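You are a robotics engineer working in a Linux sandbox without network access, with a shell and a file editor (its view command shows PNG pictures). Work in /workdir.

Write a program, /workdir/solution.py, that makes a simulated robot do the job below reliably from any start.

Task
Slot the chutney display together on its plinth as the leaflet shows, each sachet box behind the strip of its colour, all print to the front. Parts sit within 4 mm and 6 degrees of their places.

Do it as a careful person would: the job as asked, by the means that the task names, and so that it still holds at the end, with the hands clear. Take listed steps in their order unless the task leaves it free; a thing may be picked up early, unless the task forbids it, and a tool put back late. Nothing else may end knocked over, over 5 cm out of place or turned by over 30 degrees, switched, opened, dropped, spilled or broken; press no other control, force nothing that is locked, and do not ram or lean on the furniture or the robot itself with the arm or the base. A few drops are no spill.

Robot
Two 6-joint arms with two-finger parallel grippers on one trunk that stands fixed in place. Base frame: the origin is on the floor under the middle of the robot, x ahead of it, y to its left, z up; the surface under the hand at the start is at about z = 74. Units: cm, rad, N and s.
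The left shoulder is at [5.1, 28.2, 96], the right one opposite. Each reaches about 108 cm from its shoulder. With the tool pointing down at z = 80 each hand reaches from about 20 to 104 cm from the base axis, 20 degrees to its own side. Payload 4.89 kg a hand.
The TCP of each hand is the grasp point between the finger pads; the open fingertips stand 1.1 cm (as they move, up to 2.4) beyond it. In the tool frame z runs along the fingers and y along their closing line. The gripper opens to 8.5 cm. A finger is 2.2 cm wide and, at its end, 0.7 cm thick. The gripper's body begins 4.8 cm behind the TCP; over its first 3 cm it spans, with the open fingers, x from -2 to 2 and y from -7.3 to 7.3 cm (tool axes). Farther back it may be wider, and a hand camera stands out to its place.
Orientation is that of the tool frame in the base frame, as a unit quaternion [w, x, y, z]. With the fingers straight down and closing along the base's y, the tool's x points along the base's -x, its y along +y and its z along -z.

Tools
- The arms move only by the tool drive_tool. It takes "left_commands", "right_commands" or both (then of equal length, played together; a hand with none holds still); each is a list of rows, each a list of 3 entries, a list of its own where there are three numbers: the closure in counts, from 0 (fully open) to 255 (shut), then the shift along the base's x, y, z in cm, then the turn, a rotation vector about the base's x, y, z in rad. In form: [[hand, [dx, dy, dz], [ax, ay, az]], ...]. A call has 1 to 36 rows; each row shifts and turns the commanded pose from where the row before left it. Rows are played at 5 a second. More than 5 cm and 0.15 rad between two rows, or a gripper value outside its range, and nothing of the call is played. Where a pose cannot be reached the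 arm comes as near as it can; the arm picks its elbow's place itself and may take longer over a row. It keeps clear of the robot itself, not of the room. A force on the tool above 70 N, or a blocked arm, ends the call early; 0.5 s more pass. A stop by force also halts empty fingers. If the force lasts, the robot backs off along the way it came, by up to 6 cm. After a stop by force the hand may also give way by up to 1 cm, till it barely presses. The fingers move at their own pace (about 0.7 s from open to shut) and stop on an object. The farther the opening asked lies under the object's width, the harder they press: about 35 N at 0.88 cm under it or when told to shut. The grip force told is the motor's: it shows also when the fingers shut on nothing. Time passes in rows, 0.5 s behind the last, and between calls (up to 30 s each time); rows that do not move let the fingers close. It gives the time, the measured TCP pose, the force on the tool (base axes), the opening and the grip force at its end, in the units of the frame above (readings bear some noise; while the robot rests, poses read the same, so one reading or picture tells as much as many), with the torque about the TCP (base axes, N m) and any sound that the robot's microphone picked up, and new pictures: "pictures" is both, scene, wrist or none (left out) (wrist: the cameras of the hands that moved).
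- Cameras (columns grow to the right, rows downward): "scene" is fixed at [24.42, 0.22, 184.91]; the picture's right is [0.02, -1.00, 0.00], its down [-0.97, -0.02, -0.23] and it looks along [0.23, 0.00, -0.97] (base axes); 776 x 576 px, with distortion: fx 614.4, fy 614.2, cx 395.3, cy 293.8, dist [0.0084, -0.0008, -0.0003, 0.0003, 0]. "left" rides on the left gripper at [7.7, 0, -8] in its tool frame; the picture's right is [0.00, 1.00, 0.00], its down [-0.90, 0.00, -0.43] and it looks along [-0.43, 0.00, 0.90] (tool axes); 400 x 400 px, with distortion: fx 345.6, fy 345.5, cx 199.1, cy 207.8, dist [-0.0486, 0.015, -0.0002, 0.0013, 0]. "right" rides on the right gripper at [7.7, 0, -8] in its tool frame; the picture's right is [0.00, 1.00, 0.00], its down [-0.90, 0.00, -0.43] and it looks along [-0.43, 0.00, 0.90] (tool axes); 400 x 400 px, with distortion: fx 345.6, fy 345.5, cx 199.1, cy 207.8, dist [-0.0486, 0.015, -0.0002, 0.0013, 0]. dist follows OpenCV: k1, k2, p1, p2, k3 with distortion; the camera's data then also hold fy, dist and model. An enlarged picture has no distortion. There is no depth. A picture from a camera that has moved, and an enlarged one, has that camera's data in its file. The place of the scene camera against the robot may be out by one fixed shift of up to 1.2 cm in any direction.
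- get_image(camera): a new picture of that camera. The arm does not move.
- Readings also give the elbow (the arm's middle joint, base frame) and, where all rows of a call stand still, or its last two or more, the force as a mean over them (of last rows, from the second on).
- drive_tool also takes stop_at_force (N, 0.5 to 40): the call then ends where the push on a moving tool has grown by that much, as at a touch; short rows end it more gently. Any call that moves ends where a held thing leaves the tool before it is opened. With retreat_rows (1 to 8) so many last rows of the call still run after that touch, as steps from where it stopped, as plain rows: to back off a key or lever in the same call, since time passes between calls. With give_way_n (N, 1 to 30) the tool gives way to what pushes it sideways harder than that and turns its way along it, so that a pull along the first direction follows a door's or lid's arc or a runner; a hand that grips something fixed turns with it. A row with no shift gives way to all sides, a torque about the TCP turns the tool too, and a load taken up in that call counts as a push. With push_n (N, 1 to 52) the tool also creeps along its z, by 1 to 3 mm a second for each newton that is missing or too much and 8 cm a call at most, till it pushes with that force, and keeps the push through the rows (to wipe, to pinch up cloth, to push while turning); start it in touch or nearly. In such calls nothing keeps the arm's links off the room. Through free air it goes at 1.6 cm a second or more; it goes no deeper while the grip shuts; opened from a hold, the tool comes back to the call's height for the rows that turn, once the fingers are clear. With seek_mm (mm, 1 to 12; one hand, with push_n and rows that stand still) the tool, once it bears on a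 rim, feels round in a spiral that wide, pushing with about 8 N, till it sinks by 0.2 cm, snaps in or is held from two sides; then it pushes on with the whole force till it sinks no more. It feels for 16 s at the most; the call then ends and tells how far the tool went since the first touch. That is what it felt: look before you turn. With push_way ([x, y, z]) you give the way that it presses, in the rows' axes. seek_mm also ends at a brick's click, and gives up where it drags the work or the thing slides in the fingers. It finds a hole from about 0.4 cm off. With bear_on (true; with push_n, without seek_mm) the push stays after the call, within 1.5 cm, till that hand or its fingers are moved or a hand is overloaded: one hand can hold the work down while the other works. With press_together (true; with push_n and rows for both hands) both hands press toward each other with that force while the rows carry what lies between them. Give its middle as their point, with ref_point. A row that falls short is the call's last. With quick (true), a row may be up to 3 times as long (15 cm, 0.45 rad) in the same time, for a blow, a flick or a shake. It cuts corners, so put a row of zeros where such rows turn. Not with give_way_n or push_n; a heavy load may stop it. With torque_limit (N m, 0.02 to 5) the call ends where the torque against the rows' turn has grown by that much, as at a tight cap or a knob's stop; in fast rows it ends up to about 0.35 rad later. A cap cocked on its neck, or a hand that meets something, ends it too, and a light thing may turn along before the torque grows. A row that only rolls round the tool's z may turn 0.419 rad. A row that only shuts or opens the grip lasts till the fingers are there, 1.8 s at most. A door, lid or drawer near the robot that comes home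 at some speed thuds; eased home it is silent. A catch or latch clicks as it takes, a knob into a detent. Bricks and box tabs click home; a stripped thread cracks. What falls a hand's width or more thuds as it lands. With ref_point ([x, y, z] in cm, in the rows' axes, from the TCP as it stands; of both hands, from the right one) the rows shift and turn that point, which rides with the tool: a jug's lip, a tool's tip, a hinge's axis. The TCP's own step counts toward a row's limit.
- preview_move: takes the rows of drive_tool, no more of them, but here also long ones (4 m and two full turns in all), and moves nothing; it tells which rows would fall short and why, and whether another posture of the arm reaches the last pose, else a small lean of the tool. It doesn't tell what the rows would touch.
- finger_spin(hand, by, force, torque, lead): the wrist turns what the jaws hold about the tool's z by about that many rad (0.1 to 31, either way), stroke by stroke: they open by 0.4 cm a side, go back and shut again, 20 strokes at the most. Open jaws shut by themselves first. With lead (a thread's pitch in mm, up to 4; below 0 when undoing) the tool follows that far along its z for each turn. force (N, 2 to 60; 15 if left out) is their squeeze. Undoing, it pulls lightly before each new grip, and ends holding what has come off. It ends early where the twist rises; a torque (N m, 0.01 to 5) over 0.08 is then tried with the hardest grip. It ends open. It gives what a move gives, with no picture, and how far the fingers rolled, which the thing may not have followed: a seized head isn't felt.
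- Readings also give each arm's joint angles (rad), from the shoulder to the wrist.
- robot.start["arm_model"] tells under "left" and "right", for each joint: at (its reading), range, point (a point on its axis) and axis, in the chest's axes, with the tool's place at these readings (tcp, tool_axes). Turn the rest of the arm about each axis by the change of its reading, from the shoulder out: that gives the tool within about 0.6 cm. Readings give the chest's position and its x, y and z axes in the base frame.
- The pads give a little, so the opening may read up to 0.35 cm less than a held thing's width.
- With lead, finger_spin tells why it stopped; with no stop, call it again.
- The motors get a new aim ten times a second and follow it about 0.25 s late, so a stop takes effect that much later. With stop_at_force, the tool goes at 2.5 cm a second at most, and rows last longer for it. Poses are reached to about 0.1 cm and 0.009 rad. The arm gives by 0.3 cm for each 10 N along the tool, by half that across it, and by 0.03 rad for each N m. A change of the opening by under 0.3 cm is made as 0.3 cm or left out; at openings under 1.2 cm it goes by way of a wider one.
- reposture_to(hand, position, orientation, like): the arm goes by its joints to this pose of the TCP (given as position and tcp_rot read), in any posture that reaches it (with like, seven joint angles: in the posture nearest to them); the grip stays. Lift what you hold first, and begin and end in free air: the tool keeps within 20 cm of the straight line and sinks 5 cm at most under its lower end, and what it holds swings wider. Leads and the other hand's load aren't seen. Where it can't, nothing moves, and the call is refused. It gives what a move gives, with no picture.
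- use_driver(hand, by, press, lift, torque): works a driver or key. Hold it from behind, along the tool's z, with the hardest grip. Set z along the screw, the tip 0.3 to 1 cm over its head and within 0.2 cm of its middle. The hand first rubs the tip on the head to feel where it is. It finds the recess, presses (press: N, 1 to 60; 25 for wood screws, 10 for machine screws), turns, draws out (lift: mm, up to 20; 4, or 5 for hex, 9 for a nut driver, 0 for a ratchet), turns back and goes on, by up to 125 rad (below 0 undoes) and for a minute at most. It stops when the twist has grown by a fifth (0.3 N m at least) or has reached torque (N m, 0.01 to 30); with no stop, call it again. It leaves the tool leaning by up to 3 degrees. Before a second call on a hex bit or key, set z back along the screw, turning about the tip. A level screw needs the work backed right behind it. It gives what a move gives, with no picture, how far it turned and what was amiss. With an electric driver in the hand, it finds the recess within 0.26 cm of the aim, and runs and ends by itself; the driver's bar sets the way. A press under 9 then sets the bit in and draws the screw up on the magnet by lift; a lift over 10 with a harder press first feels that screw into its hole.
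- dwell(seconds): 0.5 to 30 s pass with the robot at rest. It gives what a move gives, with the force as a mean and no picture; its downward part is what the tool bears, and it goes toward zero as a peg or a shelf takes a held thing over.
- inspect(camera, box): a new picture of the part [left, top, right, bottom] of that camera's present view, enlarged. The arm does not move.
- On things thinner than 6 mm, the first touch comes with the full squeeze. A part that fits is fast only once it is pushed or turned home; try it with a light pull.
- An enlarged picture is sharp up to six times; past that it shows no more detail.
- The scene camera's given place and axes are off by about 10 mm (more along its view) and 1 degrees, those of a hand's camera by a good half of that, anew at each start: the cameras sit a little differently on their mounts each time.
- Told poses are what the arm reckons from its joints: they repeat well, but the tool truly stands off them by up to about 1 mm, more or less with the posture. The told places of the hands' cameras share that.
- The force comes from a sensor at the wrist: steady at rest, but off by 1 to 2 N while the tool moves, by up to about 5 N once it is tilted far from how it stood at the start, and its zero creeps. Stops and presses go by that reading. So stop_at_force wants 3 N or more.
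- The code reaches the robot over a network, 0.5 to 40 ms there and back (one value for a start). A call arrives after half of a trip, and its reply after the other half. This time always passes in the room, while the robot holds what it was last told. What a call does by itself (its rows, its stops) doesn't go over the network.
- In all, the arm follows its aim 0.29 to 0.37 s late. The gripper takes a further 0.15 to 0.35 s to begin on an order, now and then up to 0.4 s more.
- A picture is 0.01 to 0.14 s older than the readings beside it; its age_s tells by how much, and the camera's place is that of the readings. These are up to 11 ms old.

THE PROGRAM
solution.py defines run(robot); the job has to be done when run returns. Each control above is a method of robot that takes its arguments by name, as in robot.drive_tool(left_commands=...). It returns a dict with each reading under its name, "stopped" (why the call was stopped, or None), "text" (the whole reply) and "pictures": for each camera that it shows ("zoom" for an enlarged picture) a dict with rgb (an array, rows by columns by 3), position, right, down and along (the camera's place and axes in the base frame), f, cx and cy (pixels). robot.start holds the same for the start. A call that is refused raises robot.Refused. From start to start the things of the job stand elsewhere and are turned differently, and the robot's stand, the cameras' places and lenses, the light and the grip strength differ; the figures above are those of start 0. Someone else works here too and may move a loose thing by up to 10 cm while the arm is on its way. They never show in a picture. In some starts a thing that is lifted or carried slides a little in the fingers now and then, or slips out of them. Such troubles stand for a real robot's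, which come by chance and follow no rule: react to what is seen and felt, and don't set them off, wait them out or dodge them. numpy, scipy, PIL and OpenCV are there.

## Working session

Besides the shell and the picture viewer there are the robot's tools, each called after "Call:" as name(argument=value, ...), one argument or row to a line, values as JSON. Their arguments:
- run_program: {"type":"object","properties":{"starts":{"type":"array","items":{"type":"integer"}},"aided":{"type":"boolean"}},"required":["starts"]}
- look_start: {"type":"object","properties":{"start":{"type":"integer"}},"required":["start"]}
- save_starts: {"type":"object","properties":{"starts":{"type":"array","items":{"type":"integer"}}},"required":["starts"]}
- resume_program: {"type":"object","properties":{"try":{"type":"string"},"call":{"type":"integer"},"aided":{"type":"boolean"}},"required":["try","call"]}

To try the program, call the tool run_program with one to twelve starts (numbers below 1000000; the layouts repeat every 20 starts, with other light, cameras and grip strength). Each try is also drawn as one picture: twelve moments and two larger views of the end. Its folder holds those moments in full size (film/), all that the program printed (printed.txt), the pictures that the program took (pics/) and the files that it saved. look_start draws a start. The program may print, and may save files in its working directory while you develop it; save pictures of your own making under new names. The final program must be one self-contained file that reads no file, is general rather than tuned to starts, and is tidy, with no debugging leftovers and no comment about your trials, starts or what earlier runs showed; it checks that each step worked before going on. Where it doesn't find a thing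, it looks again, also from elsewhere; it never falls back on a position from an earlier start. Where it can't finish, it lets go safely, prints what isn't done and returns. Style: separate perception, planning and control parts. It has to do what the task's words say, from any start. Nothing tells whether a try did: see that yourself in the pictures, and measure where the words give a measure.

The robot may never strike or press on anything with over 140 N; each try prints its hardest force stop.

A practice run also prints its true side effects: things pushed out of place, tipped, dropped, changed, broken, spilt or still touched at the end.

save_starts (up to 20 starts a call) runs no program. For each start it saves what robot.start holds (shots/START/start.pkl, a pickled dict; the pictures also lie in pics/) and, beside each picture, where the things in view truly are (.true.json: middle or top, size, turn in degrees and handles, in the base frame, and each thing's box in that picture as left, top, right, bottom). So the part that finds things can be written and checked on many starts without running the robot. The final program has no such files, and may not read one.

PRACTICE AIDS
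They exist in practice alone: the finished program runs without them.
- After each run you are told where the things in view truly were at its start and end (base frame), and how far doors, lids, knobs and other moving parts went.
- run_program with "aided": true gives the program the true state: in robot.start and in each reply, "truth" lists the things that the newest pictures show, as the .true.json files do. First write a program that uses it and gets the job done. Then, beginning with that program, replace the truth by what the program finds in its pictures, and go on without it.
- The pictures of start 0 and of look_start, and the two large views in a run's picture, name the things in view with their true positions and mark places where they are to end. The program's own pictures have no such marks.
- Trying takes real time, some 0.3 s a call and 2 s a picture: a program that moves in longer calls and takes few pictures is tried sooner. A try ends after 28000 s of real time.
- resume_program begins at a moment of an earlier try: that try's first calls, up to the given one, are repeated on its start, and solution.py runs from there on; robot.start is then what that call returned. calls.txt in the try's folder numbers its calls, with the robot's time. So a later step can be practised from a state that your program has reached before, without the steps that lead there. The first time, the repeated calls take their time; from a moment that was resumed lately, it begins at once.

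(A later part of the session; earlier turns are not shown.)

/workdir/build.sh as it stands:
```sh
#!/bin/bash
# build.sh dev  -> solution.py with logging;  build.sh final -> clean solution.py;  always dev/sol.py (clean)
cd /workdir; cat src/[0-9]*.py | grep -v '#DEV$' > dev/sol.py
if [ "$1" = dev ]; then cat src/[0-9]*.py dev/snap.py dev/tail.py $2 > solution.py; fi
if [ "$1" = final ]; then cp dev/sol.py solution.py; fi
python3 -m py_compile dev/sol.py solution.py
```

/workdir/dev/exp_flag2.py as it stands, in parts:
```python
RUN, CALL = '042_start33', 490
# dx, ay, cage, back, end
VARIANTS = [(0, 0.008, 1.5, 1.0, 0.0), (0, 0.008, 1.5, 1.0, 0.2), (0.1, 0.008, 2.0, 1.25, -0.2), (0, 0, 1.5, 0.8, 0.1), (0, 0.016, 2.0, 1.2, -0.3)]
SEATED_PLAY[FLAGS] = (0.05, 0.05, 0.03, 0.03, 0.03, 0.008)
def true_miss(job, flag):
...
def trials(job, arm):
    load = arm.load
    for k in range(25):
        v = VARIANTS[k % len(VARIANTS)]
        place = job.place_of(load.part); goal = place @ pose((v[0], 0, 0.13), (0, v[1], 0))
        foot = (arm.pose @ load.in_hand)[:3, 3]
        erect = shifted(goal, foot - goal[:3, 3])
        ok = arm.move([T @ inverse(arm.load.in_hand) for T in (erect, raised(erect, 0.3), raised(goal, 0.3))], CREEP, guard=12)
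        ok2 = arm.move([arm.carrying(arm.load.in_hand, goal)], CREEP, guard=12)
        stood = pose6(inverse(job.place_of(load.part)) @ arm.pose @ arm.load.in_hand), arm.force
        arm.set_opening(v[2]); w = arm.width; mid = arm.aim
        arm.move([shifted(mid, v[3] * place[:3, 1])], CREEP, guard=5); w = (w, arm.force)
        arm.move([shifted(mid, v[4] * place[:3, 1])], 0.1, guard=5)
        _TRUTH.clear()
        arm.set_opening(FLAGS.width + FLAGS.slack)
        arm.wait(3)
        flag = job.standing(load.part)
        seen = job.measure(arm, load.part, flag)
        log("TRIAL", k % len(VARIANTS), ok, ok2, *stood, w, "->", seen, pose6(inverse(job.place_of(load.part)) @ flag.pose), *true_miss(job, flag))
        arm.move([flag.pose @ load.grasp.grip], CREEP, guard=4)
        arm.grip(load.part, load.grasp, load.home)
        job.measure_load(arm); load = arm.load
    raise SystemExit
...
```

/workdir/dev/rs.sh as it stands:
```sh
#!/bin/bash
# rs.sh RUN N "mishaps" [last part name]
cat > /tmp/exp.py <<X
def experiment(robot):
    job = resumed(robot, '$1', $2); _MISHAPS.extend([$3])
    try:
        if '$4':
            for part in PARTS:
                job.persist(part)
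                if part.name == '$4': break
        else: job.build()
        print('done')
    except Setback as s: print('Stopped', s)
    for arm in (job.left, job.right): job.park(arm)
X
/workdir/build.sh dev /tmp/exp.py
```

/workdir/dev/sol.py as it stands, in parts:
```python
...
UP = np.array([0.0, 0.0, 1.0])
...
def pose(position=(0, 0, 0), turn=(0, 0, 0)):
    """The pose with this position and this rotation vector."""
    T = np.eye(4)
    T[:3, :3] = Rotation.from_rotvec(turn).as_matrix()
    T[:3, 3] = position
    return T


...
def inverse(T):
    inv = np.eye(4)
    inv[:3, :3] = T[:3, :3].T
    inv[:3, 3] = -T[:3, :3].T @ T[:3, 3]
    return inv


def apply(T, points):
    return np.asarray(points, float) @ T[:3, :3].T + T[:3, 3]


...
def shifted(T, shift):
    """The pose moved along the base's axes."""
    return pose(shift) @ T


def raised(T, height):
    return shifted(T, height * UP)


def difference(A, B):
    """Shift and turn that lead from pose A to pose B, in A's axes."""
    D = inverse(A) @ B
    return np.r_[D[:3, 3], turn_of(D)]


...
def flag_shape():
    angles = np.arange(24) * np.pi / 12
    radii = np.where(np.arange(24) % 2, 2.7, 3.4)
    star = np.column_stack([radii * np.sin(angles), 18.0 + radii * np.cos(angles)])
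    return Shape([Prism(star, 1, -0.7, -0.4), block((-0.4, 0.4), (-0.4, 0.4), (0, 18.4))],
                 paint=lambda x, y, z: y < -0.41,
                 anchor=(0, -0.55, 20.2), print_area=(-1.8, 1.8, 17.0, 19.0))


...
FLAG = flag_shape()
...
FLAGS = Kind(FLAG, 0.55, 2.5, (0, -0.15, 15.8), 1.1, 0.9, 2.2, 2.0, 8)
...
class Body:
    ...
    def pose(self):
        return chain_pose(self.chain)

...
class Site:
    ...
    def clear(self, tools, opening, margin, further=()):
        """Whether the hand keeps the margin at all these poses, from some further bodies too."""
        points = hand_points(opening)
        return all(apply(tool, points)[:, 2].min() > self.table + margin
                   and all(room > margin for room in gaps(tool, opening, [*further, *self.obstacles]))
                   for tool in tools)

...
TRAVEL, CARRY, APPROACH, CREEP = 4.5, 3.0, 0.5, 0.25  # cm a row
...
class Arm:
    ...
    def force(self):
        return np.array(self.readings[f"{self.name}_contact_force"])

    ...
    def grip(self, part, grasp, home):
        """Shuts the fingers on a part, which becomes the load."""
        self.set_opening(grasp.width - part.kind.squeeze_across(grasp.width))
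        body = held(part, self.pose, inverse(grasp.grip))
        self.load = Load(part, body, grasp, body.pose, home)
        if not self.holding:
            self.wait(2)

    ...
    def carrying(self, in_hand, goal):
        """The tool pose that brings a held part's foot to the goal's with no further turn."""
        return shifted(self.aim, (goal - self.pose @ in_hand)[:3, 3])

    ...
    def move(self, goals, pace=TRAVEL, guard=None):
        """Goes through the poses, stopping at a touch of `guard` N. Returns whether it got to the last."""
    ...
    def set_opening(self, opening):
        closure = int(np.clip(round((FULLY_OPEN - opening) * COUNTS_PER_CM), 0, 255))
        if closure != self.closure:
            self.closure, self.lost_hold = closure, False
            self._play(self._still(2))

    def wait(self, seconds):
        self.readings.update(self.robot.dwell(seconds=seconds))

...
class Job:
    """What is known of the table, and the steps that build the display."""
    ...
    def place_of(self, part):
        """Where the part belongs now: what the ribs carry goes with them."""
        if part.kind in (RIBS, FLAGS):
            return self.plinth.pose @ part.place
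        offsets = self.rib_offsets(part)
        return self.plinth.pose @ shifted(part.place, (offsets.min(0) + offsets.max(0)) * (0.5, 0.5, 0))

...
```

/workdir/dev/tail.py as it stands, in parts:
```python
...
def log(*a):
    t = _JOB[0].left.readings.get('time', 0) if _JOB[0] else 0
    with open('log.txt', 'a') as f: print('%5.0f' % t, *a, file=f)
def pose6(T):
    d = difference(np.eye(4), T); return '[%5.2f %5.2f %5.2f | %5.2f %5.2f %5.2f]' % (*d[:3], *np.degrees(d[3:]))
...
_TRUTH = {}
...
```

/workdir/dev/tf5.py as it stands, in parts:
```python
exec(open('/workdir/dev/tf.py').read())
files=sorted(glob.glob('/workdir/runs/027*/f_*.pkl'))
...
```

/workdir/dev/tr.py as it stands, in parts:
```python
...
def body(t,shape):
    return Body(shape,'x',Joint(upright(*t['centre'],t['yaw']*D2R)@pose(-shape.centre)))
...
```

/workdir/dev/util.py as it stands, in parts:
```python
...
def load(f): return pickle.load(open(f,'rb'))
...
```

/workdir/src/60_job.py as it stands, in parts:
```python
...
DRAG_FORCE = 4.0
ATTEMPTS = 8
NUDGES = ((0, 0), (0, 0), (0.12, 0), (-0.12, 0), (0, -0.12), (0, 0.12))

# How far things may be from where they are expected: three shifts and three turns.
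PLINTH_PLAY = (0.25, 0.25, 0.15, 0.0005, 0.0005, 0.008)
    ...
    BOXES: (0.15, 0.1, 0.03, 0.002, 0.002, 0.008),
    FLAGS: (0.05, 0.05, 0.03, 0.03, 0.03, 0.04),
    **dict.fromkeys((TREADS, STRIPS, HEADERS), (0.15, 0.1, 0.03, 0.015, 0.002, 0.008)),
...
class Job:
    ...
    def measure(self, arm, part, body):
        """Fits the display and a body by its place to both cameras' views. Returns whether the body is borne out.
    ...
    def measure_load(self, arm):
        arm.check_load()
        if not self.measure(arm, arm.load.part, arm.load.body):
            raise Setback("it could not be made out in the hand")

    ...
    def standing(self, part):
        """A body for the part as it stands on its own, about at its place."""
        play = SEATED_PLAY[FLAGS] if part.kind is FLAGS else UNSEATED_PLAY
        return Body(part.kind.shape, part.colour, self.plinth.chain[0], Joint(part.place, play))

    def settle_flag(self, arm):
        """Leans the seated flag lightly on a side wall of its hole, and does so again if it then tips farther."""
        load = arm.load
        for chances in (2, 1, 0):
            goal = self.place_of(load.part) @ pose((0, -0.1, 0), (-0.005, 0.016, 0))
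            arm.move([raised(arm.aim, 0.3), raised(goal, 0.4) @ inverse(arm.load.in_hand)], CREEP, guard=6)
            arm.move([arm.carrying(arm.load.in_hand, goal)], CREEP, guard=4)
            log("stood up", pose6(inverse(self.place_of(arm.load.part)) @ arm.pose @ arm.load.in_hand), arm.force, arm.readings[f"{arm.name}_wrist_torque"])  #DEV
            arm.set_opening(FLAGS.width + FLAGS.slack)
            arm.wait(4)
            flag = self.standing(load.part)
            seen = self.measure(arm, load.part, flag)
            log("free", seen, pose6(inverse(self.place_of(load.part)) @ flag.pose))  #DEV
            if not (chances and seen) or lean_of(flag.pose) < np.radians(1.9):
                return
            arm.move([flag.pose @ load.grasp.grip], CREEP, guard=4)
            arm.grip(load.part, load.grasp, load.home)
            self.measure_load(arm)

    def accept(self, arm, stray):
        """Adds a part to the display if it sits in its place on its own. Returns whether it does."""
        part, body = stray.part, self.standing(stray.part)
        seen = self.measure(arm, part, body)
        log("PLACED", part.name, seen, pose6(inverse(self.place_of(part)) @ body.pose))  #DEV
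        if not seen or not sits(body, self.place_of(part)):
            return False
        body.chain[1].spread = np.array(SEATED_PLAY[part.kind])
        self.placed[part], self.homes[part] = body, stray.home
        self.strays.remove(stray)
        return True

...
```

```bash
cd /workdir; grep "TRIAL" runs/044_start33/log.txt | sed "s/['\"]//g; s/  */ /g; s/array//" | sort -s -k3,3n | cut -c1-200; grep -c stopped runs/044_start33/log.txt; cat runs/044_start33/printed.txt
```

```text
 825 TRIAL 0 True True [ 0.08 0.05 0.22 | 0.25 0.03 0.01] [ 0. -1.4 -0.1] (1.48, ([-2.3, 0. , 0. ])) -> True [ 0.04 -0.02 0.05 | 0.04 2.16 0.03] [0.53 0.1 0. ] 3
 926 TRIAL 0 True True [ 0.07 0.01 0.20 | 0.11 0.08 -0.27] [-0.1 -1.6 0.5] (1.48, ([-2.9, 0. , 0.2])) -> True [ 0.04 -0.02 0.05 | 0.07 2.26 -0.08] [0.53 0.1 0. ] 3
 1027 TRIAL 0 True True [ 0.10 -0.04 0.12 | -0.12 0.02 -0.04] [ 0.5 -1. 0.4] (1.48, ([-3.1, 0.3, 1.1])) -> True [ 0.04 -0.01 0.05 | 0.25 2.31 -0.00] [ 0.54 -0. 0. ] 3
 1130 TRIAL 0 True True [ 0.10 -0.03 0.19 | -0.26 -0.13 -0.08] [-0.6 -1.1 -0.4] (1.48, ([-3.3, -0.5, -0.3])) -> True [ 0.06 -0.02 0.04 | 0.02 -0.21 -0.02] [0.03 0.07 0. ] 0
 1233 TRIAL 0 True True [ 0.15 0.02 0.26 | 0.02 -0.07 0.23] [ 0.6 -1.7 0.9] (1.48, ([-3. , -0.4, 0. ])) -> True [ 0.04 -0.02 0.05 | -0.02 -0.96 0.01] [-0.16 -0.04 0. ] 1
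 845 TRIAL 1 True True [ 0.06 -0.04 0.19 | 0.21 -0.09 -0.00] [ 0.3 -2.3 1.2] (1.48, ([-1.4, -0.3, 0.3])) -> True [ 0.04 0.00 0.05 | 0.36 -0.31 0.03] [0.03 0.07 0. ] 0
 946 TRIAL 1 True True [ 0.07 -0.04 0.10 | -0.09 -0.27 -0.07] [-0.3 -2.3 1.1] (1.48, ([-2.1, -0.3, 0.4])) -> True [ 0.03 -0.02 0.04 | 0.16 2.30 0.04] [ 0.54 -0. 0. ] 3
 1046 TRIAL 1 True True [ 0.06 0.04 0.21 | 0.48 0.10 -0.14] [-0.6 -1.8 0.7] (1.48, ([-1.4, -0.4, -0.5])) -> True [ 0.04 -0.03 0.04 | -2.46 -0.17 -0.19] [0.01 0.47 0. ] 2
 1149 TRIAL 1 True True [ 0.07 -0.04 0.18 | -0.27 0.27 -0.02] [-0.3 -0.6 0. ] (1.48, ([-4.9, -0.4, 0.1])) -> True [ 0.03 -0.02 0.03 | -1.54 2.34 -0.21] [0.52 0.3 0. ] 3
 1253 TRIAL 1 True True [ 0.07 -0.08 0.10 | -0.01 0.13 0.08] [ 0.1 -0.5 -0.3] (1.48, ([-0.4, -0.7, -0.6])) -> True [ 0.04 -0.03 0.04 | -1.11 2.29 -0.03] [0.43 0.19 0. ] 3
 864 TRIAL 2 True True [ 0.14 0.03 0.18 | 0.17 0.48 0.06] [ 0.3 0.1 -0.5] (2.0, ([-0.6, -0.3, -0.3])) -> True [ 0.00 0.05 0.03 | 2.56 -0.05 -0.13] [ 0.06 -0.33 0. ] 3
 967 TRIAL 2 True True [ 0.07 0.01 0.16 | 0.02 0.53 0.02] [-0.2 -0.1 0.4] (2.0, ([-2.5, 0.5, 0. ])) -> True [ 0.04 0.02 0.05 | 1.43 -0.11 -0.05] [ 0.14 -0.12 0. ] 1
 1068 TRIAL 2 True True [ 0.16 0.03 0.11 | -0.20 -0.04 -0.12] [ 0.1 -0.3 -0.5] (2.0, ([-1.4, 0.3, -0.1])) -> True [ 0.02 0.02 0.03 | 2.41 -2.28 -0.45] [-0.34 -0.35 0. ] 4
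 1170 TRIAL 2 True True [ 0.15 -0.04 0.12 | -0.22 0.36 -0.09] [ 0.5 -0.4 -0.7] (2.0, ([-1.9, -0.3, 0.1])) -> True [ 0.03 0.02 0.03 | 1.67 -2.34 -0.11] [-0.35 -0.25 0. ] 3
 1274 TRIAL 2 True True [ 0.13 0.04 0.14 | 0.08 0.37 0.01] [-0.1 -0.6 0.1] (2.0, ([-1.2, -0.6, -0.3])) -> True [ 0.04 0.00 0.04 | 0.65 2.26 0.08] [ 0.45 -0.21 0. ] 3
 885 TRIAL 3 True True [ 0.05 -0.01 0.14 | 0.05 -0.44 0.07] [-0.2 -1.7 0.2] (1.48, ([-0.4, 0. , 0. ])) -> True [ 0.05 -0.00 0.04 | 0.41 -0.34 0.19] [ 0.04 -0.03 0. ] 0
 986 TRIAL 3 True True [ 0.03 0.05 0.10 | 0.11 -0.21 0.06] [ 0.2 -1.2 0.3] (1.48, ([-0.7, -0.4, -0.3])) -> True [ 0.05 -0.01 0.05 | 0.01 2.27 0.01] [0.53 0.1 0. ] 3
 1089 TRIAL 3 True True [-0.02 -0.02 0.24 | 0.32 -0.22 0.45] [ 0.3 -2.7 0.5] (1.48, ([-0.4, -0.4, -0.6])) -> True [ 0.04 0.01 0.04 | 1.09 -0.17 0.02] [-0.05 -0.13 0. ] 1
 1190 TRIAL 3 True True [ 0.12 0.02 0.22 | 0.09 -0.45 -0.05] [ 1.1 -1.6 1.2] (1.48, ([-0.8, -0.4, -0.7])) -> True [ 0.00 0.04 0.03 | 2.45 -0.02 -0.01] [ 0.06 -0.33 0. ] 3
 1294 TRIAL 3 True True [ 0.06 0.06 0.19 | 0.04 -0.27 -0.26] [-0.6 -2.2 -0.2] (1.48, ([-0.3, -0.6, -0.9])) -> True [ 0.04 -0.01 0.04 | -0.02 -0.20 -0.30] [-0.06 -0.03 0. ] 0
 906 TRIAL 4 True True [ 0.07 0.06 0.16 | 0.29 0.45 0.04] [ 0. -1.3 0.3] (2.0, ([-1.7, 0.3, -0.7])) -> True [ 0.04 -0.00 0.05 | 0.55 2.24 -0.01] [ 0.54 -0. 0. ] 3
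 1007 TRIAL 4 True True [ 0.04 -0.03 0.13 | 0.06 0.56 0.07] [ 0.4 -0.8 0. ] (2.0, ([-0.2, -0.1, -0.3])) -> True [ 0.04 0.00 0.05 | 0.79 2.21 -0.03] [ 0.54 -0.1 0. ] 3
 1110 TRIAL 4 True True [ 0.06 0.03 0.18 | 0.16 0.66 0.03] [ 0.1 -1.8 1. ] (2.0, ([-2.5, 0.1, -0.3])) -> True [ 0.04 0.02 0.05 | 1.38 2.28 0.07] [ 0.55 -0.2 0. ] 3
 1213 TRIAL 4 True True [ 0.01 -0.03 0.14 | -0.18 0.80 0.01] [-0.2 -0.6 -0.6] (2.0, ([-0.8, -0.3, -0.2])) -> True [ 0.03 0.03 0.03 | 1.67 2.23 -0.05] [ 0.46 -0.31 0. ] 3
 1314 TRIAL 4 True True [ 0.02 0.01 0.17 | 0.18 0.58 -0.02] [ 0.2 -1.6 0.2] (2.0, ([-1.7, 0.1, -0.4])) -> True [ 0.02 0.03 0.04 | 2.22 2.28 0.05] [ 0.46 -0.41 0. ] 3
2
```

```bash
cd /workdir; python3 - <<'X'
s=open('dev/exp_flag2.py').read()
a=s.index('# dx, ay'); b=s.index('SEATED_PLAY')
s=s[:a]+'''# ax, dz, cage
VARIANTS = [(-0.008, 0.15, 0), (-0.008, 0.15, 1.5), (0, 0.15, 0), (-0.008, 0.3, 0)]
def torque(arm):
    arm.wait(0.5); return np.array(arm.readings[arm.name + '_wrist_torque'])
TARE = []
_lu = Job.line_up
def lu(self, arm, nudge):
    r = _lu(self, arm, nudge); TARE[:] = [torque(arm) for _ in range(4)]; log('TARE', *TARE); return r
Job.line_up = lu
'''+s[b:]
s=s.replace('range(25)','range(24)')
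a=s.index('        place = job.place_of'); b=s.index('        arm.set_opening(FLAGS.width + FLAGS.slack)')
s=s[:a]+'''        place = job.place_of(load.part); goal = place @ pose((0, 0, v[1]), (v[0], 0, 0))
        foot = (arm.pose @ load.in_hand)[:3, 3]
        erect = shifted(goal, foot - goal[:3, 3])
        ok = arm.move([T @ inverse(arm.load.in_hand) for T in (erect, raised(erect, 0.3), raised(goal, 0.3))], CREEP, guard=12)
        ok2 = arm.move([arm.carrying(arm.load.in_hand, goal)], CREEP, guard=12)
        w = []
        for _ in range(6):
            t = torque(arm) - np.mean(TARE, axis=0); push = np.cross(UP, t)[:2] / 0.17; w.append(push)
            step = 0.1 * np.sign(push) * (np.abs(push) > 0.3)
            if not step.any(): break
            arm.move([shifted(arm.aim, (*step, 0))], CREEP)
        stood = pose6(inverse(job.place_of(load.part)) @ arm.pose @ arm.load.in_hand), arm.force
        log('   PUSH', *w); w = len(w)
        if v[2]: arm.set_opening(v[2]); arm.wait(0.5)
        _TRUTH.clear()
'''+s[b:]
s=s.replace("        arm.move([flag.pose @","        log('   open', torque(arm))\n        arm.move([flag.pose @")
open('dev/exp_flag2.py','w').write(s)
X
./build.sh dev dev/exp_flag2.py
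```

```text
(no output)
```

Call:
resume_program(
  try="042_start33",
  call=490,
  aided=true,
)

```text
start 33: the program ran to its end; ended at 1353 s after 452 calls; force stops 0; side effects: none; picture: runs/045_start33/film.png
truly, at the start (base frame, cm): display plinth middle [56.3, -0.5, 75.2], turned -93.0 degrees; stepped rib middle [58.2, 29.2, 84.0], turned -106.0 degrees; stepped rib middle [63.0, 27.9, 84.0], turned -106.0 degrees; stepped rib middle [67.8, 26.5, 84.0], turned -106.0 degrees; display tread middle [37.7, -28.6, 75.6], turned -98.0 degrees; orange front strip middle [43.8, 33.4, 77.6], turned -106.0 degrees; mango sachet box middle [62.9, -24.7, 76.8], turned -89.0 degrees; display tread middle [45.9, -29.7, 75.6], turned -98.0 degrees; green front strip middle [48.6, 32.0, 77.6], turned -106.0 degrees; mint sachet box middle [38.0, -4.9, 76.8], turned 113.0 degrees; display tread middle [54.2, -30.8, 75.6], turned -98.0 degrees; purple front strip middle [39.0, 34.8, 77.6], turned -106.0 degrees; date sachet box middle [67.5, -27.0, 76.8], turned -90.0 degrees; red header board middle [53.4, 30.6, 81.1], turned -106.0 degrees; star flag middle [62.1, -40.7, 85.2], turned -77.0 degrees; tread rest middle [45.9, -29.7, 74.7], turned -98.0 degrees
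truly, at the end (base frame, cm): display plinth middle [55.9, -0.7, 75.2], turned -94.0 degrees; stepped rib middle [56.4, 6.8, 83.9], turned -4.0 degrees; stepped rib middle [55.9, -0.6, 83.9], turned -4.0 degrees; stepped rib middle [55.4, -8.1, 83.9], turned -4.0 degrees; display tread middle [49.6, -0.2, 80.6], turned 86.0 degrees; orange front strip middle [46.9, 0.0, 79.8], turned -94.0 degrees; mango sachet box middle [49.6, -0.4, 83.7], turned -94.0 degrees; display tread middle [55.6, -0.6, 85.1], turned -94.0 degrees; green front strip middle [52.9, -0.4, 84.3], turned -94.0 degrees; mint sachet box middle [55.7, -0.6, 88.2], turned -94.0 degrees; display tread middle [61.5, -1.0, 89.6], turned -94.0 degrees; purple front strip middle [58.9, -0.9, 88.8], turned -94.0 degrees; date sachet box middle [61.5, -1.1, 92.7], turned -94.0 degrees; red header board middle [64.9, -1.3, 95.9], turned -94.0 degrees; star flag middle [48.5, -12.2, 85.2], turned -94.0 degrees; tread rest middle [45.9, -29.7, 74.7], turned -98.0 degrees
```

```bash
cd /workdir; L=runs/045_start33/log.txt; grep "TRIAL" $L | sed "s/['\"]//g; s/  */ /g; s/array//" | sort -s -k3,3n | cut -c1-200; grep -c stopped $L; grep "TARE\|PUSH\| open " $L | sed "s/  */ /g" | head -24 | cut -c1-150; cat runs/045_start33/printed.txt
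```

```text
 824 TRIAL 0 True True [ 0.02 -0.02 0.16 | -0.31 -0.01 0.02] [ 0.1 0.1 -0.2] 2 -> True [ 0.00 0.04 0.03 | 2.55 0.27 -0.09] [ 0.16 -0.32 0. ] 3
 910 TRIAL 0 True True [ 0.03 -0.08 0.12 | -0.11 -0.25 0.01] [ 0. -0.3 -0.2] 3 -> True [ 0.04 -0.02 0.05 | 0.03 0.26 0.04] [ 0.04 -0.03 0. ] 1
 1003 TRIAL 0 True True [ 0.13 -0.01 0.23 | -0.13 0.25 -0.02] [-0.1 0.2 -0.5] 4 -> True [ 0.01 0.03 0.04 | 2.48 0.64 -0.03] [ 0.07 -0.53 0. ] 3
 1091 TRIAL 0 True True [ 0.03 0.00 0.23 | -0.25 -0.21 0.03] [ 0. -0.3 -0.7] 1 -> True [-0.00 0.03 0.03 | 2.49 0.06 -0.05] [-0.03 -0.53 0. ] 3
 1181 TRIAL 0 True True [ 0.00 -0.02 0.16 | -0.24 0.59 0.08] [ 0.5 0.1 -0.2] 3 -> True [ 0.04 0.00 0.04 | 0.88 0.12 -0.02] [ 0.05 -0.23 0. ] 1
 1273 TRIAL 0 True True [ 0.07 -0.04 0.20 | -0.22 0.04 -0.08] [ 0.3 -0.5 -0.9] 4 -> True [ 0.04 -0.01 0.05 | -0.03 -1.52 -0.01] [-0.15 0.06 0. ] 1
 848 TRIAL 1 True True [ 0.03 -0.04 0.20 | -0.34 -0.09 0.04] [-0.5 -0.7 -0.3] 3 -> True [-0.00 0.04 0.03 | 2.49 -0.06 -0.16] [-0.04 -0.33 0. ] 3
 937 TRIAL 1 True True [ 0.10 -0.10 0.13 | -0.55 0.44 0.17] [ 0.2 1. -0.5] 5 -> True [ 0.05 -0.01 0.05 | 0.05 -0.92 0.13] [-0.16 -0.04 0. ] 1
 1032 TRIAL 1 True True [ 0.11 -0.09 0.27 | -0.26 0.28 0.02] [ 0.2 0.3 -0.5] 6 -> True [ 0.00 0.04 0.04 | 2.51 -0.02 -0.14] [-0.04 -0.43 0. ] 3
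 1116 TRIAL 1 True True [ 0.04 -0.11 0.11 | -0.43 -0.05 0.20] [-0.2 -0.8 -0.8] 4 -> True [ 0.03 -0.00 0.04 | 0.54 -0.23 0.06] [-0.05 -0.13 0. ] 1
 1201 TRIAL 1 True True [ 0.12 0.03 0.21 | -0.36 -0.29 0.06] [-0.2 -0.1 -0.4] 2 -> True [ 0.05 -0.01 0.03 | -0.06 -2.45 -0.06] [-0.46 -0.05 0. ] 3
 1291 TRIAL 1 True True [ 0.03 0.03 0.17 | -0.60 0.17 0.04] [-0.1 -0.5 -0.2] 1 -> True [-0.01 0.03 0.04 | 2.42 0.05 -0.12] [ 0.08 -0.32 0. ] 3
 867 TRIAL 2 True True [ 0.06 0.02 0.23 | 0.01 -0.04 -0.04] [-0.2 -0.1 -0.8] 2 -> True [ 0.00 0.04 0.03 | 2.55 0.11 -0.20] [-0.04 -0.43 0. ] 3
 955 TRIAL 2 True True [-0.01 0.01 0.20 | 0.13 0.08 0.21] [ 0. -0.5 -0.3] 2 -> True [ 0.05 -0.00 0.05 | 0.21 -1.08 0.02] [-0.16 -0.04 0. ] 1
 1056 TRIAL 2 True True [ 0.05 0.03 0.20 | -0.04 -0.10 0.10] [-0.2 -0.4 -0.3] 4 -> True [ 0.00 0.04 0.04 | 2.47 0.04 -0.08] [-0.04 -0.43 0. ] 3
 1142 TRIAL 2 True True [ 0.05 -0.01 0.20 | 0.41 -0.07 0.07] [ 0.9 -0.4 -0.9] 5 -> True [ 0.01 0.04 0.03 | 2.50 1.08 -0.07] [ 0.17 -0.52 0. ] 3
 1229 TRIAL 2 True True [ 0.07 0.03 0.13 | -0.19 -0.33 -0.22] [ 0.5 -0.3 -0.7] 6 -> True [-0.00 0.03 0.03 | 2.47 -0.10 -0.01] [-0.13 -0.54 0. ] 3
 1320 TRIAL 2 True True [ 0.09 -0.04 0.14 | -0.09 0.08 -0.04] [ 0.2 0. -0.7] 6 -> True [ 0.04 -0.01 0.03 | 0.46 2.30 -0.00] [0.46 0. 0. ] 3
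 889 TRIAL 3 True True [ 0.01 -0.16 0.35 | -0.04 0.11 0.29] [ 1.2 0.6 -0.5] 4 -> True [ 0.02 0.03 0.03 | 2.51 0.09 -0.16] [ 0.06 -0.43 0. ] 3
 980 TRIAL 3 True True [ 0.09 0.05 0.31 | -0.14 0.15 0.23] [ 0.1 -0.3 -0.2] 5 -> True [ 0.02 0.03 0.04 | 2.50 0.99 -0.06] [ 0.16 -0.42 0. ] 3
 1074 TRIAL 3 True True [ 0.13 -0.02 0.32 | -0.32 -0.20 -0.59] [-0.3 -0.2 -0.4] 2 -> True [ 0.01 0.03 0.04 | 2.50 0.04 -0.08] [-0.03 -0.53 0. ] 3
 1160 TRIAL 3 True True [ 0.07 0.00 0.31 | 0.01 -0.23 -0.06] [ 0. -0.8 -0.3] 2 -> True [ 0.04 0.01 0.03 | 0.77 2.29 0.04] [ 0.45 -0.21 0. ] 3
 1250 TRIAL 3 True True [ 0.03 0.06 0.33 | -0.46 0.25 -0.01] [-0.8 -0.5 -0.6] 3 -> True [-0.00 0.03 0.03 | 2.46 0.06 0.04] [ 0.08 -0.32 0. ] 3
 1347 TRIAL 3 True True [ 0.08 0.02 0.34 | -0.39 -0.00 0.03] [-0.3 -0.4 -0.7] 6 -> True [-0.00 0.03 0.03 | 2.44 0.09 0.01] [ 0.08 -0.32 0. ] 3
1
 806 TARE [ 0.04 -0.03 0. ] [ 0.02 -0.08 0. ] [ 0.03 -0.09 0. ] [ 0.02 -0.05 0. ]
 819 PUSH [-0.37 -0.69] [0.1 0.01]
 826 open [ 0.03 -0.02 0. ]
 840 PUSH [-0.31 -0.63] [0.4 0.25] [-0.07 -0.16]
 850 open [ 0.04 -0.07 -0.01]
 862 PUSH [-0.13 -0.57] [-0.19 -0.16]
 868 open [ 0.01 -0.02 0. ]
 884 PUSH [-0.31 -0.51] [-0.72 -0.34] [-0.49 -0.28] [ 0.04 -0.1 ]
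 891 open [-0.03 0.06 0. ]
 905 PUSH [-0.66 -1.28] [-0.31 -0.4 ] [-0.25 0.19]
 912 open [0.03 0.02 0. ]
 929 PUSH [-0.25 -1.81] [-0.25 -0.34] [-0.25 -0.57] [-0.31 0.01] [-0.01 0.07]
 938 open [-0.05 0.01 -0.01]
 949 PUSH [-0.37 -1.16] [-0.19 -0.28]
 957 open [ 0.05 -0.07 0. ]
 974 PUSH [-0.19 -1.22] [-0.31 -0.57] [ 0.4 -0.34] [-0.54 0.43] [-0.13 -0.04]
 981 open [ 0.01 -0.02 -0.01]
 998 PUSH [-0.6 -1.81] [-0.19 -0.81] [-0.19 -0.69] [-0.19 -0.04]
 1004 open [-0.03 -0.02 -0.02]
 1025 PUSH [-0.25 -1.81] [-0.19 -0.34] [-0.49 -0.16] [ 0.69 -0.34] [0.1 0.31] [0.04 0.13]
 1034 open [ 0.04 0. -0.01]
 1051 PUSH [-0.01 -0.87] [-0.13 -0.34] [-0.25 0.66] [-0.25 -0.22]
 1058 open [ 0.06 -0.04 -0.01]
 1070 PUSH [-0.37 -0.4 ] [-0.01 0.01]
```

```bash
cd /workdir; python3 - <<'X'
s=open('dev/exp_flag2.py').read()
a=s.index('# ax, dz'); b=s.index('def torque')
s=s[:a]+'''import json
RNG = np.random.default_rng(CALL)
'''+s[b:]
a=s.index('    for k in range(24)'); b=s.index('        arm.set_opening(FLAGS.width + FLAGS.slack)')
s=s[:a]+'''    for k in range(64):
        v = dict(dz=RNG.choice([0.0, 0.1]), fy=RNG.choice([0.4, 0.9]), ax=RNG.choice([-0.008, -0.02]), side=RNG.choice([0, 1]), cage=RNG.choice([0, 1]))
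        place = job.place_of(load.part); goal = place @ pose((0, 0, 0.25), (v['ax'], 0.012 * v['side'], 0))
        foot = (arm.pose @ load.in_hand)[:3, 3]
        erect = shifted(goal, foot - goal[:3, 3])
        ok = arm.move([T @ inverse(arm.load.in_hand) for T in (erect, raised(erect, 0.2), goal)], CREEP, guard=12)
        for n in range(6):
            push = np.cross(UP, torque(arm) - np.mean(TARE, axis=0)) / 0.17
            miss = (push - place[:3, :3] @ (-0.5 * v['side'], v['fy'], 0))[:2]
            step = 0.1 * np.sign(miss) * (np.abs(miss) > 0.35)
            if not step.any(): break
            arm.move([shifted(arm.aim, (*step, 0))], CREEP)
        arm.move([raised(arm.aim, place[2, 3] + v['dz'] - (arm.pose @ load.in_hand)[2, 3])], CREEP, guard=12)
        v.update(n=n, push=list(push @ place[:3, :3]), push2=list(np.cross(UP, torque(arm) - np.mean(TARE, axis=0)) / 0.17 @ place[:3, :3]), fz=arm.force[2], stood=list(difference(place, arm.pose @ load.in_hand)))
        if v['cage']: arm.set_opening(1.45); arm.wait(0.5)
'''+s[b:]
a=s.index('        log("TRIAL"'); b=s.index("        arm.move([flag.pose @")
s=s[:a]+'''        v['end'] = list(difference(job.place_of(load.part), flag.pose)); log('TRIAL', json.dumps(v, default=float))
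'''+s[b:]
s+='''
dump = keep = lambda *a: None
'''
open('dev/exp_flag2.py','w').write(s)
open('dev/flagstat.py','w').write('''import sys, json, numpy as np
np.set_printoptions(precision=2, suppress=True, linewidth=200)
T=[json.loads(l.split('TRIAL')[1]) for r in sys.argv[1:] for l in open('/workdir/runs/%s/log.txt'%r) if 'TRIAL' in l]
E=np.degrees([t['end'][3:5] for t in T]); ok=np.hypot(*E.T)<1.7
print(len(T),'ok',ok.mean(),'fwd',(E[:,0]>1.6).mean(),'back',(E[:,0]<-1.6).mean(),'+x',(E[:,1]>1.6).mean(),'-x',(E[:,1]<-1.6).mean())
for k in T[0]:
    if k in ('push','push2','stood','end','fz','n'): continue
    for x in sorted({t[k] for t in T}):
        m=np.array([t[k]==x for t in T]); e=E[m]
        print(k,x,m.sum(),'ok %.2f fwd %.2f back %.2f +x %.2f -x %.2f'%(ok[m].mean(),(e[:,0]>1.6).mean(),(e[:,0]<-1.6).mean(),(e[:,1]>1.6).mean(),(e[:,1]<-1.6).mean()))
F=np.array([t['push'][:2]+t['push2'][:2]+[t['fz']]+t['stood'][:3]+list(np.degrees(t['stood'][3:5])) for t in T])
print('push push2 fz stood')
for n,m in (('ok',ok),('fwd',E[:,0]>1.6),('back',E[:,0]<-1.6),('+x',E[:,1]>1.6),('-x',E[:,1]<-1.6)):
    if m.any(): print(n,m.sum(),F[m].mean(0))
''')
X
./build.sh dev dev/exp_flag2.py
```

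```text
(no output)
```

Call:
resume_program(
  try="042_start33",
  call=490,
)

```text
start 33: the program ran to its end; ended at 2354 s after 1236 calls; force stops 0; side effects: none; picture: runs/046_start33/film.png
truly, at the start (base frame, cm): display plinth middle [56.3, -0.5, 75.2], turned -93.0 degrees; stepped rib middle [58.2, 29.2, 84.0], turned -106.0 degrees; stepped rib middle [63.0, 27.9, 84.0], turned -106.0 degrees; stepped rib middle [67.8, 26.5, 84.0], turned -106.0 degrees; display tread middle [37.7, -28.6, 75.6], turned -98.0 degrees; orange front strip middle [43.8, 33.4, 77.6], turned -106.0 degrees; mango sachet box middle [62.9, -24.7, 76.8], turned -89.0 degrees; display tread middle [45.9, -29.7, 75.6], turned -98.0 degrees; green front strip middle [48.6, 32.0, 77.6], turned -106.0 degrees; mint sachet box middle [38.0, -4.9, 76.8], turned 113.0 degrees; display tread middle [54.2, -30.8, 75.6], turned -98.0 degrees; purple front strip middle [39.0, 34.8, 77.6], turned -106.0 degrees; date sachet box middle [67.5, -27.0, 76.8], turned -90.0 degrees; red header board middle [53.4, 30.6, 81.1], turned -106.0 degrees; star flag middle [62.1, -40.7, 85.2], turned -77.0 degrees; tread rest middle [45.9, -29.7, 74.7], turned -98.0 degrees
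truly, at the end (base frame, cm): display plinth middle [55.8, -0.7, 75.2], turned -94.0 degrees; stepped rib middle [56.3, 6.8, 83.9], turned -4.0 degrees; stepped rib middle [55.7, -0.7, 83.9], turned -4.0 degrees; stepped rib middle [55.2, -8.2, 83.9], turned -4.0 degrees; display tread middle [49.4, -0.2, 80.6], turned 86.0 degrees; orange front strip middle [46.8, -0.1, 79.8], turned -94.0 degrees; mango sachet box middle [49.5, -0.4, 83.7], turned -94.0 degrees; display tread middle [55.4, -0.6, 85.1], turned -94.0 degrees; green front strip middle [52.8, -0.5, 84.3], turned -94.0 degrees; mint sachet box middle [55.5, -0.6, 88.2], turned -94.0 degrees; display tread middle [61.4, -1.1, 89.6], turned -94.0 degrees; purple front strip middle [58.7, -0.9, 88.8], turned -94.0 degrees; date sachet box middle [61.4, -1.2, 92.7], turned -94.0 degrees; red header board middle [64.7, -1.4, 95.9], turned -94.0 degrees; star flag middle [48.3, -12.0, 85.2], turned -94.0 degrees; tread rest middle [45.9, -29.7, 74.7], turned -98.0 degrees
```

```bash
cd /workdir; python3 dev/flagstat.py 046_start33; cat runs/046_start33/printed.txt
```

```text
64 ok 0.28125 fwd 0.453125 back 0.0 +x 0.203125 -x 0.109375
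dz 0.0 31 ok 0.26 fwd 0.45 back 0.00 +x 0.23 -x 0.13
dz 0.1 33 ok 0.30 fwd 0.45 back 0.00 +x 0.18 -x 0.09
fy 0.4 27 ok 0.19 fwd 0.59 back 0.00 +x 0.15 -x 0.07
fy 0.9 37 ok 0.35 fwd 0.35 back 0.00 +x 0.24 -x 0.14
ax -0.02 32 ok 0.22 fwd 0.53 back 0.00 +x 0.12 -x 0.12
ax -0.008 32 ok 0.34 fwd 0.38 back 0.00 +x 0.28 -x 0.09
side 0.0 30 ok 0.30 fwd 0.40 back 0.00 +x 0.27 -x 0.00
side 1.0 34 ok 0.26 fwd 0.50 back 0.00 +x 0.15 -x 0.21
cage 0.0 33 ok 0.27 fwd 0.58 back 0.00 +x 0.15 -x 0.06
cage 1.0 31 ok 0.29 fwd 0.32 back 0.00 +x 0.26 -x 0.16
push push2 fz stood
ok 18 [-0.19  0.74 -0.24  0.53  1.41  0.12 -0.03  0.11 -0.46  0.41]
fwd 29 [-0.25  0.61 -0.15  0.51  1.47  0.11  0.    0.12 -0.67  0.43]
+x 13 [-0.09  0.65 -0.22  0.5   1.67  0.1  -0.02  0.1  -0.48  0.39]
-x 7 [-0.51  0.68 -0.23  0.51  1.54  0.12 -0.01  0.1  -0.64  0.77]
```

```bash
cd /workdir; cat dev/ed.py; python3 - <<'X'
import sys; sys.path.insert(0,'/workdir/dev')
from ed import sub
s=open('src/60_job.py').read()
a=s.index('    def settle_flag'); b=s.index('    def accept')
new='''    def settle_flag(self, arm):
        """Opens the fingers round the seated flag. Where it tips within the play of its hole, it is stood up again."""
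        part, grasp, home = arm.load.part, arm.load.grasp, arm.load.home
        for chances, nudge in zip(reversed(range(FLAG_ATTEMPTS)), itertools.cycle(NUDGES)):
            goal = self.place_of(part) @ pose((*nudge, 0)) @ FLAG_REST
            erect = shifted(goal, (arm.load.body.pose - goal)[:3, 3])
            arm.move([T @ inverse(arm.load.in_hand) for T in (erect, raised(erect, 0.2), raised(goal, 0.3))],
                     CREEP, guard=12)
            arm.move([arm.carrying(arm.load.in_hand, goal)], CREEP, guard=12)
            log("stood up", pose6(inverse(self.place_of(arm.load.part)) @ arm.pose @ arm.load.in_hand), arm.force, arm.readings[f"{arm.name}_wrist_torque"])  #DEV
            arm.set_opening(FLAGS.width + FLAGS.slack)
            arm.wait(4)
            flag = self.standing(part)
            seen = self.measure(arm, part, flag)
            log("free", seen, pose6(inverse(self.place_of(part)) @ flag.pose))  #DEV
            if not (chances and seen) or np.linalg.norm(flag.centre - apply(self.place_of(part), FLAG.centre)) < 0.3:
                return
            arm.move([flag.pose @ grasp.grip], CREEP, guard=4)
            arm.grip(part, grasp, home)
            self.measure_load(arm)

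'''
s=s[:a]+new+s[b:]
s=s.replace("FLAGS: (0.05, 0.05, 0.03, 0.03, 0.03, 0.04),","FLAGS: (0.05, 0.05, 0.03, 0.03, 0.03, 0.008),")
s=s.replace("ATTEMPTS = 8\n","ATTEMPTS, FLAG_ATTEMPTS = 8, 16\n")
s=s.replace("(0, -0.12), (0, 0.12))\n","(0, -0.12), (0, 0.12))\nFLAG_REST = pose((0, -0.1, 0.03), (-0.005, 0.014, 0))  # from its place: leaning lightly on the walls of its hole\n")
open('src/60_job.py','w').write(s)
X
dev/rs.sh 042_start31 560 ""
```

```text
def sub(path, old, new, cnt=1):
    path = '/workdir/src/' + {'g':'10_geometry.py','k':'20_kit.py','p':'30_perception.py','l':'40_planning.py','c':'50_control.py','j':'60_job.py'}.get(path, path)
    s = open(path).read()
    assert s.count(old) >= 1, (path, old)
    open(path, 'w').write(s.replace(old, new) if cnt == 0 else s.replace(old, new, cnt))
```

Call:
resume_program(
  try="042_start31",
  call=560,
)

```text
start 31: the program ran to its end; ended at 1013 s after 76 calls; force stops 0; side effects: none; picture: runs/047_start31/film.png
truly, at the start (base frame, cm): display plinth middle [64.8, 8.4, 75.2], turned -89.0 degrees; stepped rib middle [77.5, 40.3, 84.0], turned -84.0 degrees; stepped rib middle [82.5, 40.8, 84.0], turned -84.0 degrees; stepped rib middle [87.5, 41.4, 84.0], turned -84.0 degrees; display tread middle [46.5, -21.9, 75.6], turned -81.0 degrees; orange front strip middle [62.6, 38.6, 77.6], turned -84.0 degrees; mango sachet box middle [70.3, -17.0, 76.8], turned -92.0 degrees; display tread middle [54.7, -20.6, 75.6], turned -81.0 degrees; green front strip middle [67.6, 39.2, 77.6], turned -84.0 degrees; mint sachet box middle [46.7, 11.5, 76.8], turned -54.0 degrees; display tread middle [62.9, -19.2, 75.6], turned -81.0 degrees; purple front strip middle [57.6, 38.1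, 77.6], turned -84.0 degrees; date sachet box middle [76.5, -15.3, 76.8], turned -87.0 degrees; red header board middle [72.5, 39.7, 81.1], turned -84.0 degrees; star flag middle [74.8, -30.1, 85.2], turned -77.0 degrees; coriander sauce bottle middle [63.8, -44.2, 84.2], turned -140.0 degrees
truly, at the end (base frame, cm): display plinth middle [64.8, 8.3, 75.2], turned -89.0 degrees; stepped rib middle [64.7, 15.8, 83.9], turned 1.0 degrees; stepped rib middle [64.7, 8.3, 83.9], turned 1.0 degrees; stepped rib middle [64.8, 0.8, 83.9], turned 1.0 degrees; display tread middle [58.5, 8.2, 80.6], turned -90.0 degrees; orange front strip middle [55.8, 8.3, 79.8], turned -89.0 degrees; mango sachet box middle [58.4, 8.3, 83.7], turned -89.0 degrees; display tread middle [64.5, 8.3, 85.1], turned 91.0 degrees; green front strip middle [61.7, 8.3, 84.3], turned -89.0 degrees; mint sachet box middle [64.4, 8.3, 88.2], turned -89.0 degrees; display tread middle [70.4, 8.4, 89.6], turned -89.0 degrees; purple front strip middle [67.8, 8.4, 88.8], turned -89.0 degrees; date sachet box middle [70.3, 8.4, 92.7], turned -90.0 degrees; red header board middle [73.7, 8.4, 95.9], turned -89.0 degrees; star flag middle [58.7, -3.9, 85.2], turned -89.0 degrees; coriander sauce bottle middle [56.2, -44.2, 84.2], turned -55.0 degrees
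done
```

```bash
cd /workdir; cat runs/047_start31/log.txt | grep "stood up\| free \|seated?\|stopped\|gripped\|feel\|PLACED" | sed "s/['\"]//g; s/  */ /g; s/the force on the tool changed by as much//" | cut -c1-130
```

```text
 915 gripped 1.08 14.8 [0.1 0.4 1.3]
 937 right stopped: stopped in row 4 (right hand): the force on the tool changed by as muc [58.75, -3.63, 94.71] [0.1, 0.3, 1.9] 1
 941 right stopped: stopped in row 2 (right hand): it sank and bears again, or is held fro [58.76, -3.69, 92.87] [-0.5, 0.3, 1.3] 
 941 feel [ 0.01 -0.06 -1.84]
 953 seated? [ 0.10 0.02 0.13 | 0.08 -0.30 -0.07]
 957 stood up [ 0.02 -0.10 0.11 | 0.09 0.68 -0.07] [ 0.8 -0.6 5.7] [-0.2, -0.12, 0.0]
 964 free True [ 0.01 0.05 0.02 | 2.62 -0.23 -0.09]
 968 gripped 1.08 14.8 [ 0.7 -0.1 1.1]
 972 stood up [-0.05 -0.03 0.17 | -0.14 0.53 -0.15] [-0.2 -1. 3.2] [-0.16, -0.04, 0.0]
 978 free True [ 0.00 0.04 0.04 | 2.59 -0.11 -0.04]
 982 gripped 1.08 15.8 [ 2.8 -0.1 1.2]
 987 stood up [ 0.06 -0.11 0.12 | 0.14 0.87 0.23] [0. 0.4 0.6] [-0.13, -0.06, -0.01]
 993 free True [ 0.03 -0.02 0.04 | 0.46 0.86 0.42]
 1000 PLACED flag True [ 0.02 -0.02 0.01 | 0.47 1.01 0.70]
```

```bash
cd /workdir; ls shots | tr '\n' ' '; python3 - <<'X'
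import json,glob,numpy as np
np.set_printoptions(precision=1,suppress=True,linewidth=200)
names={}
for s in range(20):
    fs=glob.glob(f'shots/{s}/pics/*.true.json'); L=[]
    for f in fs:
        d=json.load(open(f)); L+=d.get('things',d) if isinstance(d,dict) else d
    P=[t for t in L if 'plinth' in t['name']][0]
    seen=set()
    for t in L:
        k=(t['name'],tuple(t['centre']))
        if k in seen: continue
        seen.add(k); names.setdefault(t['name'],[]).append((np.array(t['centre'])-[P['centre'][0],P['centre'][1],74],t['size'],t['yaw']))
    names.setdefault('P',[]).append((np.array(P['centre']),P['size'],P['yaw']))
print()
for n,v in names.items():
    c=np.array([x[0] for x in v]); print(n,len(v),c.min(0),c.max(0),v[0][1])
X
python3 - <<'X'
import cv2,numpy as np
ims=[cv2.imread(f'/workdir/shots/{s}/pics/000_scene.png') for s in (6,11)]
cv2.imwrite('/tmp/two.png',np.hstack(ims))
X
```

```text
0 1 10 11 12 13 14 15 16 17 18 19 2 3 4 5 6 7 8 9 
display plinth 20 [0.  0.  1.2] [0.  0.  1.2] [27.0, 21.6, 2.5]
stepped rib 60 [ 0.6 27.  10. ] [24.3 37.6 10. ] [19.8, 0.5, 18.9]
display tread 60 [-20.3 -35.3   1.6] [  2.8 -25.8   1.6] [20.0, 4.6, 0.5]
orange front strip 20 [-14.4  27.7   3.6] [-0.7 35.3  3.6] [21.0, 0.5, 6.0]
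mango sachet box 20 [  5.2 -31.2   2.8] [ 11.1 -23.1   2.8] [15.0, 2.8, 5.6]
green front strip 20 [-9.4 27.7  3.6] [ 4.3 35.8  3.6] [21.0, 0.5, 6.0]
mint sachet box 20 [-20.9  -4.7   2.8] [-15.2  14.    2.8] [15.0, 2.8, 5.6]
purple front strip 20 [-19.4  27.7   3.6] [-5.7 35.3  3.6] [21.0, 0.5, 6.0]
date sachet box 20 [ 10.2 -30.5   2.8] [ 15.9 -23.5   2.8] [15.0, 2.8, 5.6]
red header board 20 [-4.4 27.7  7.1] [ 9.3 36.2  7.1] [21.0, 0.5, 13.0]
star flag 20 [  4.2 -45.5  11.2] [ 11.  -37.   11.2] [6.8, 1.1, 21.4]
leaflet 3 [ 23.1 -25.3  13.3] [ 25.6 -22.   13.3] [42.0, 19.3, 26.5]
P 20 [ 41.6 -11.3  75.2] [65.5 13.5 75.2] [27.0, 21.6, 2.5]
board stand 5 [-4.4 28.2  1. ] [ 9.3 36.2  1. ] [23.0, 33.0, 2.0]
tread rest 4 [-10.8 -29.4   0.7] [ -7.3 -28.2   0.7] [10.2, 23.0, 1.4]
flag foot 7 [  4.8 -45.5   1.5] [ 10.2 -38.4   1.5] [4.0, 4.0, 3.0]
coriander sauce bottle 1 [  1.3 -55.1  10.2] [  1.3 -55.1  10.2] [4.7, 4.7, 19.6]
```

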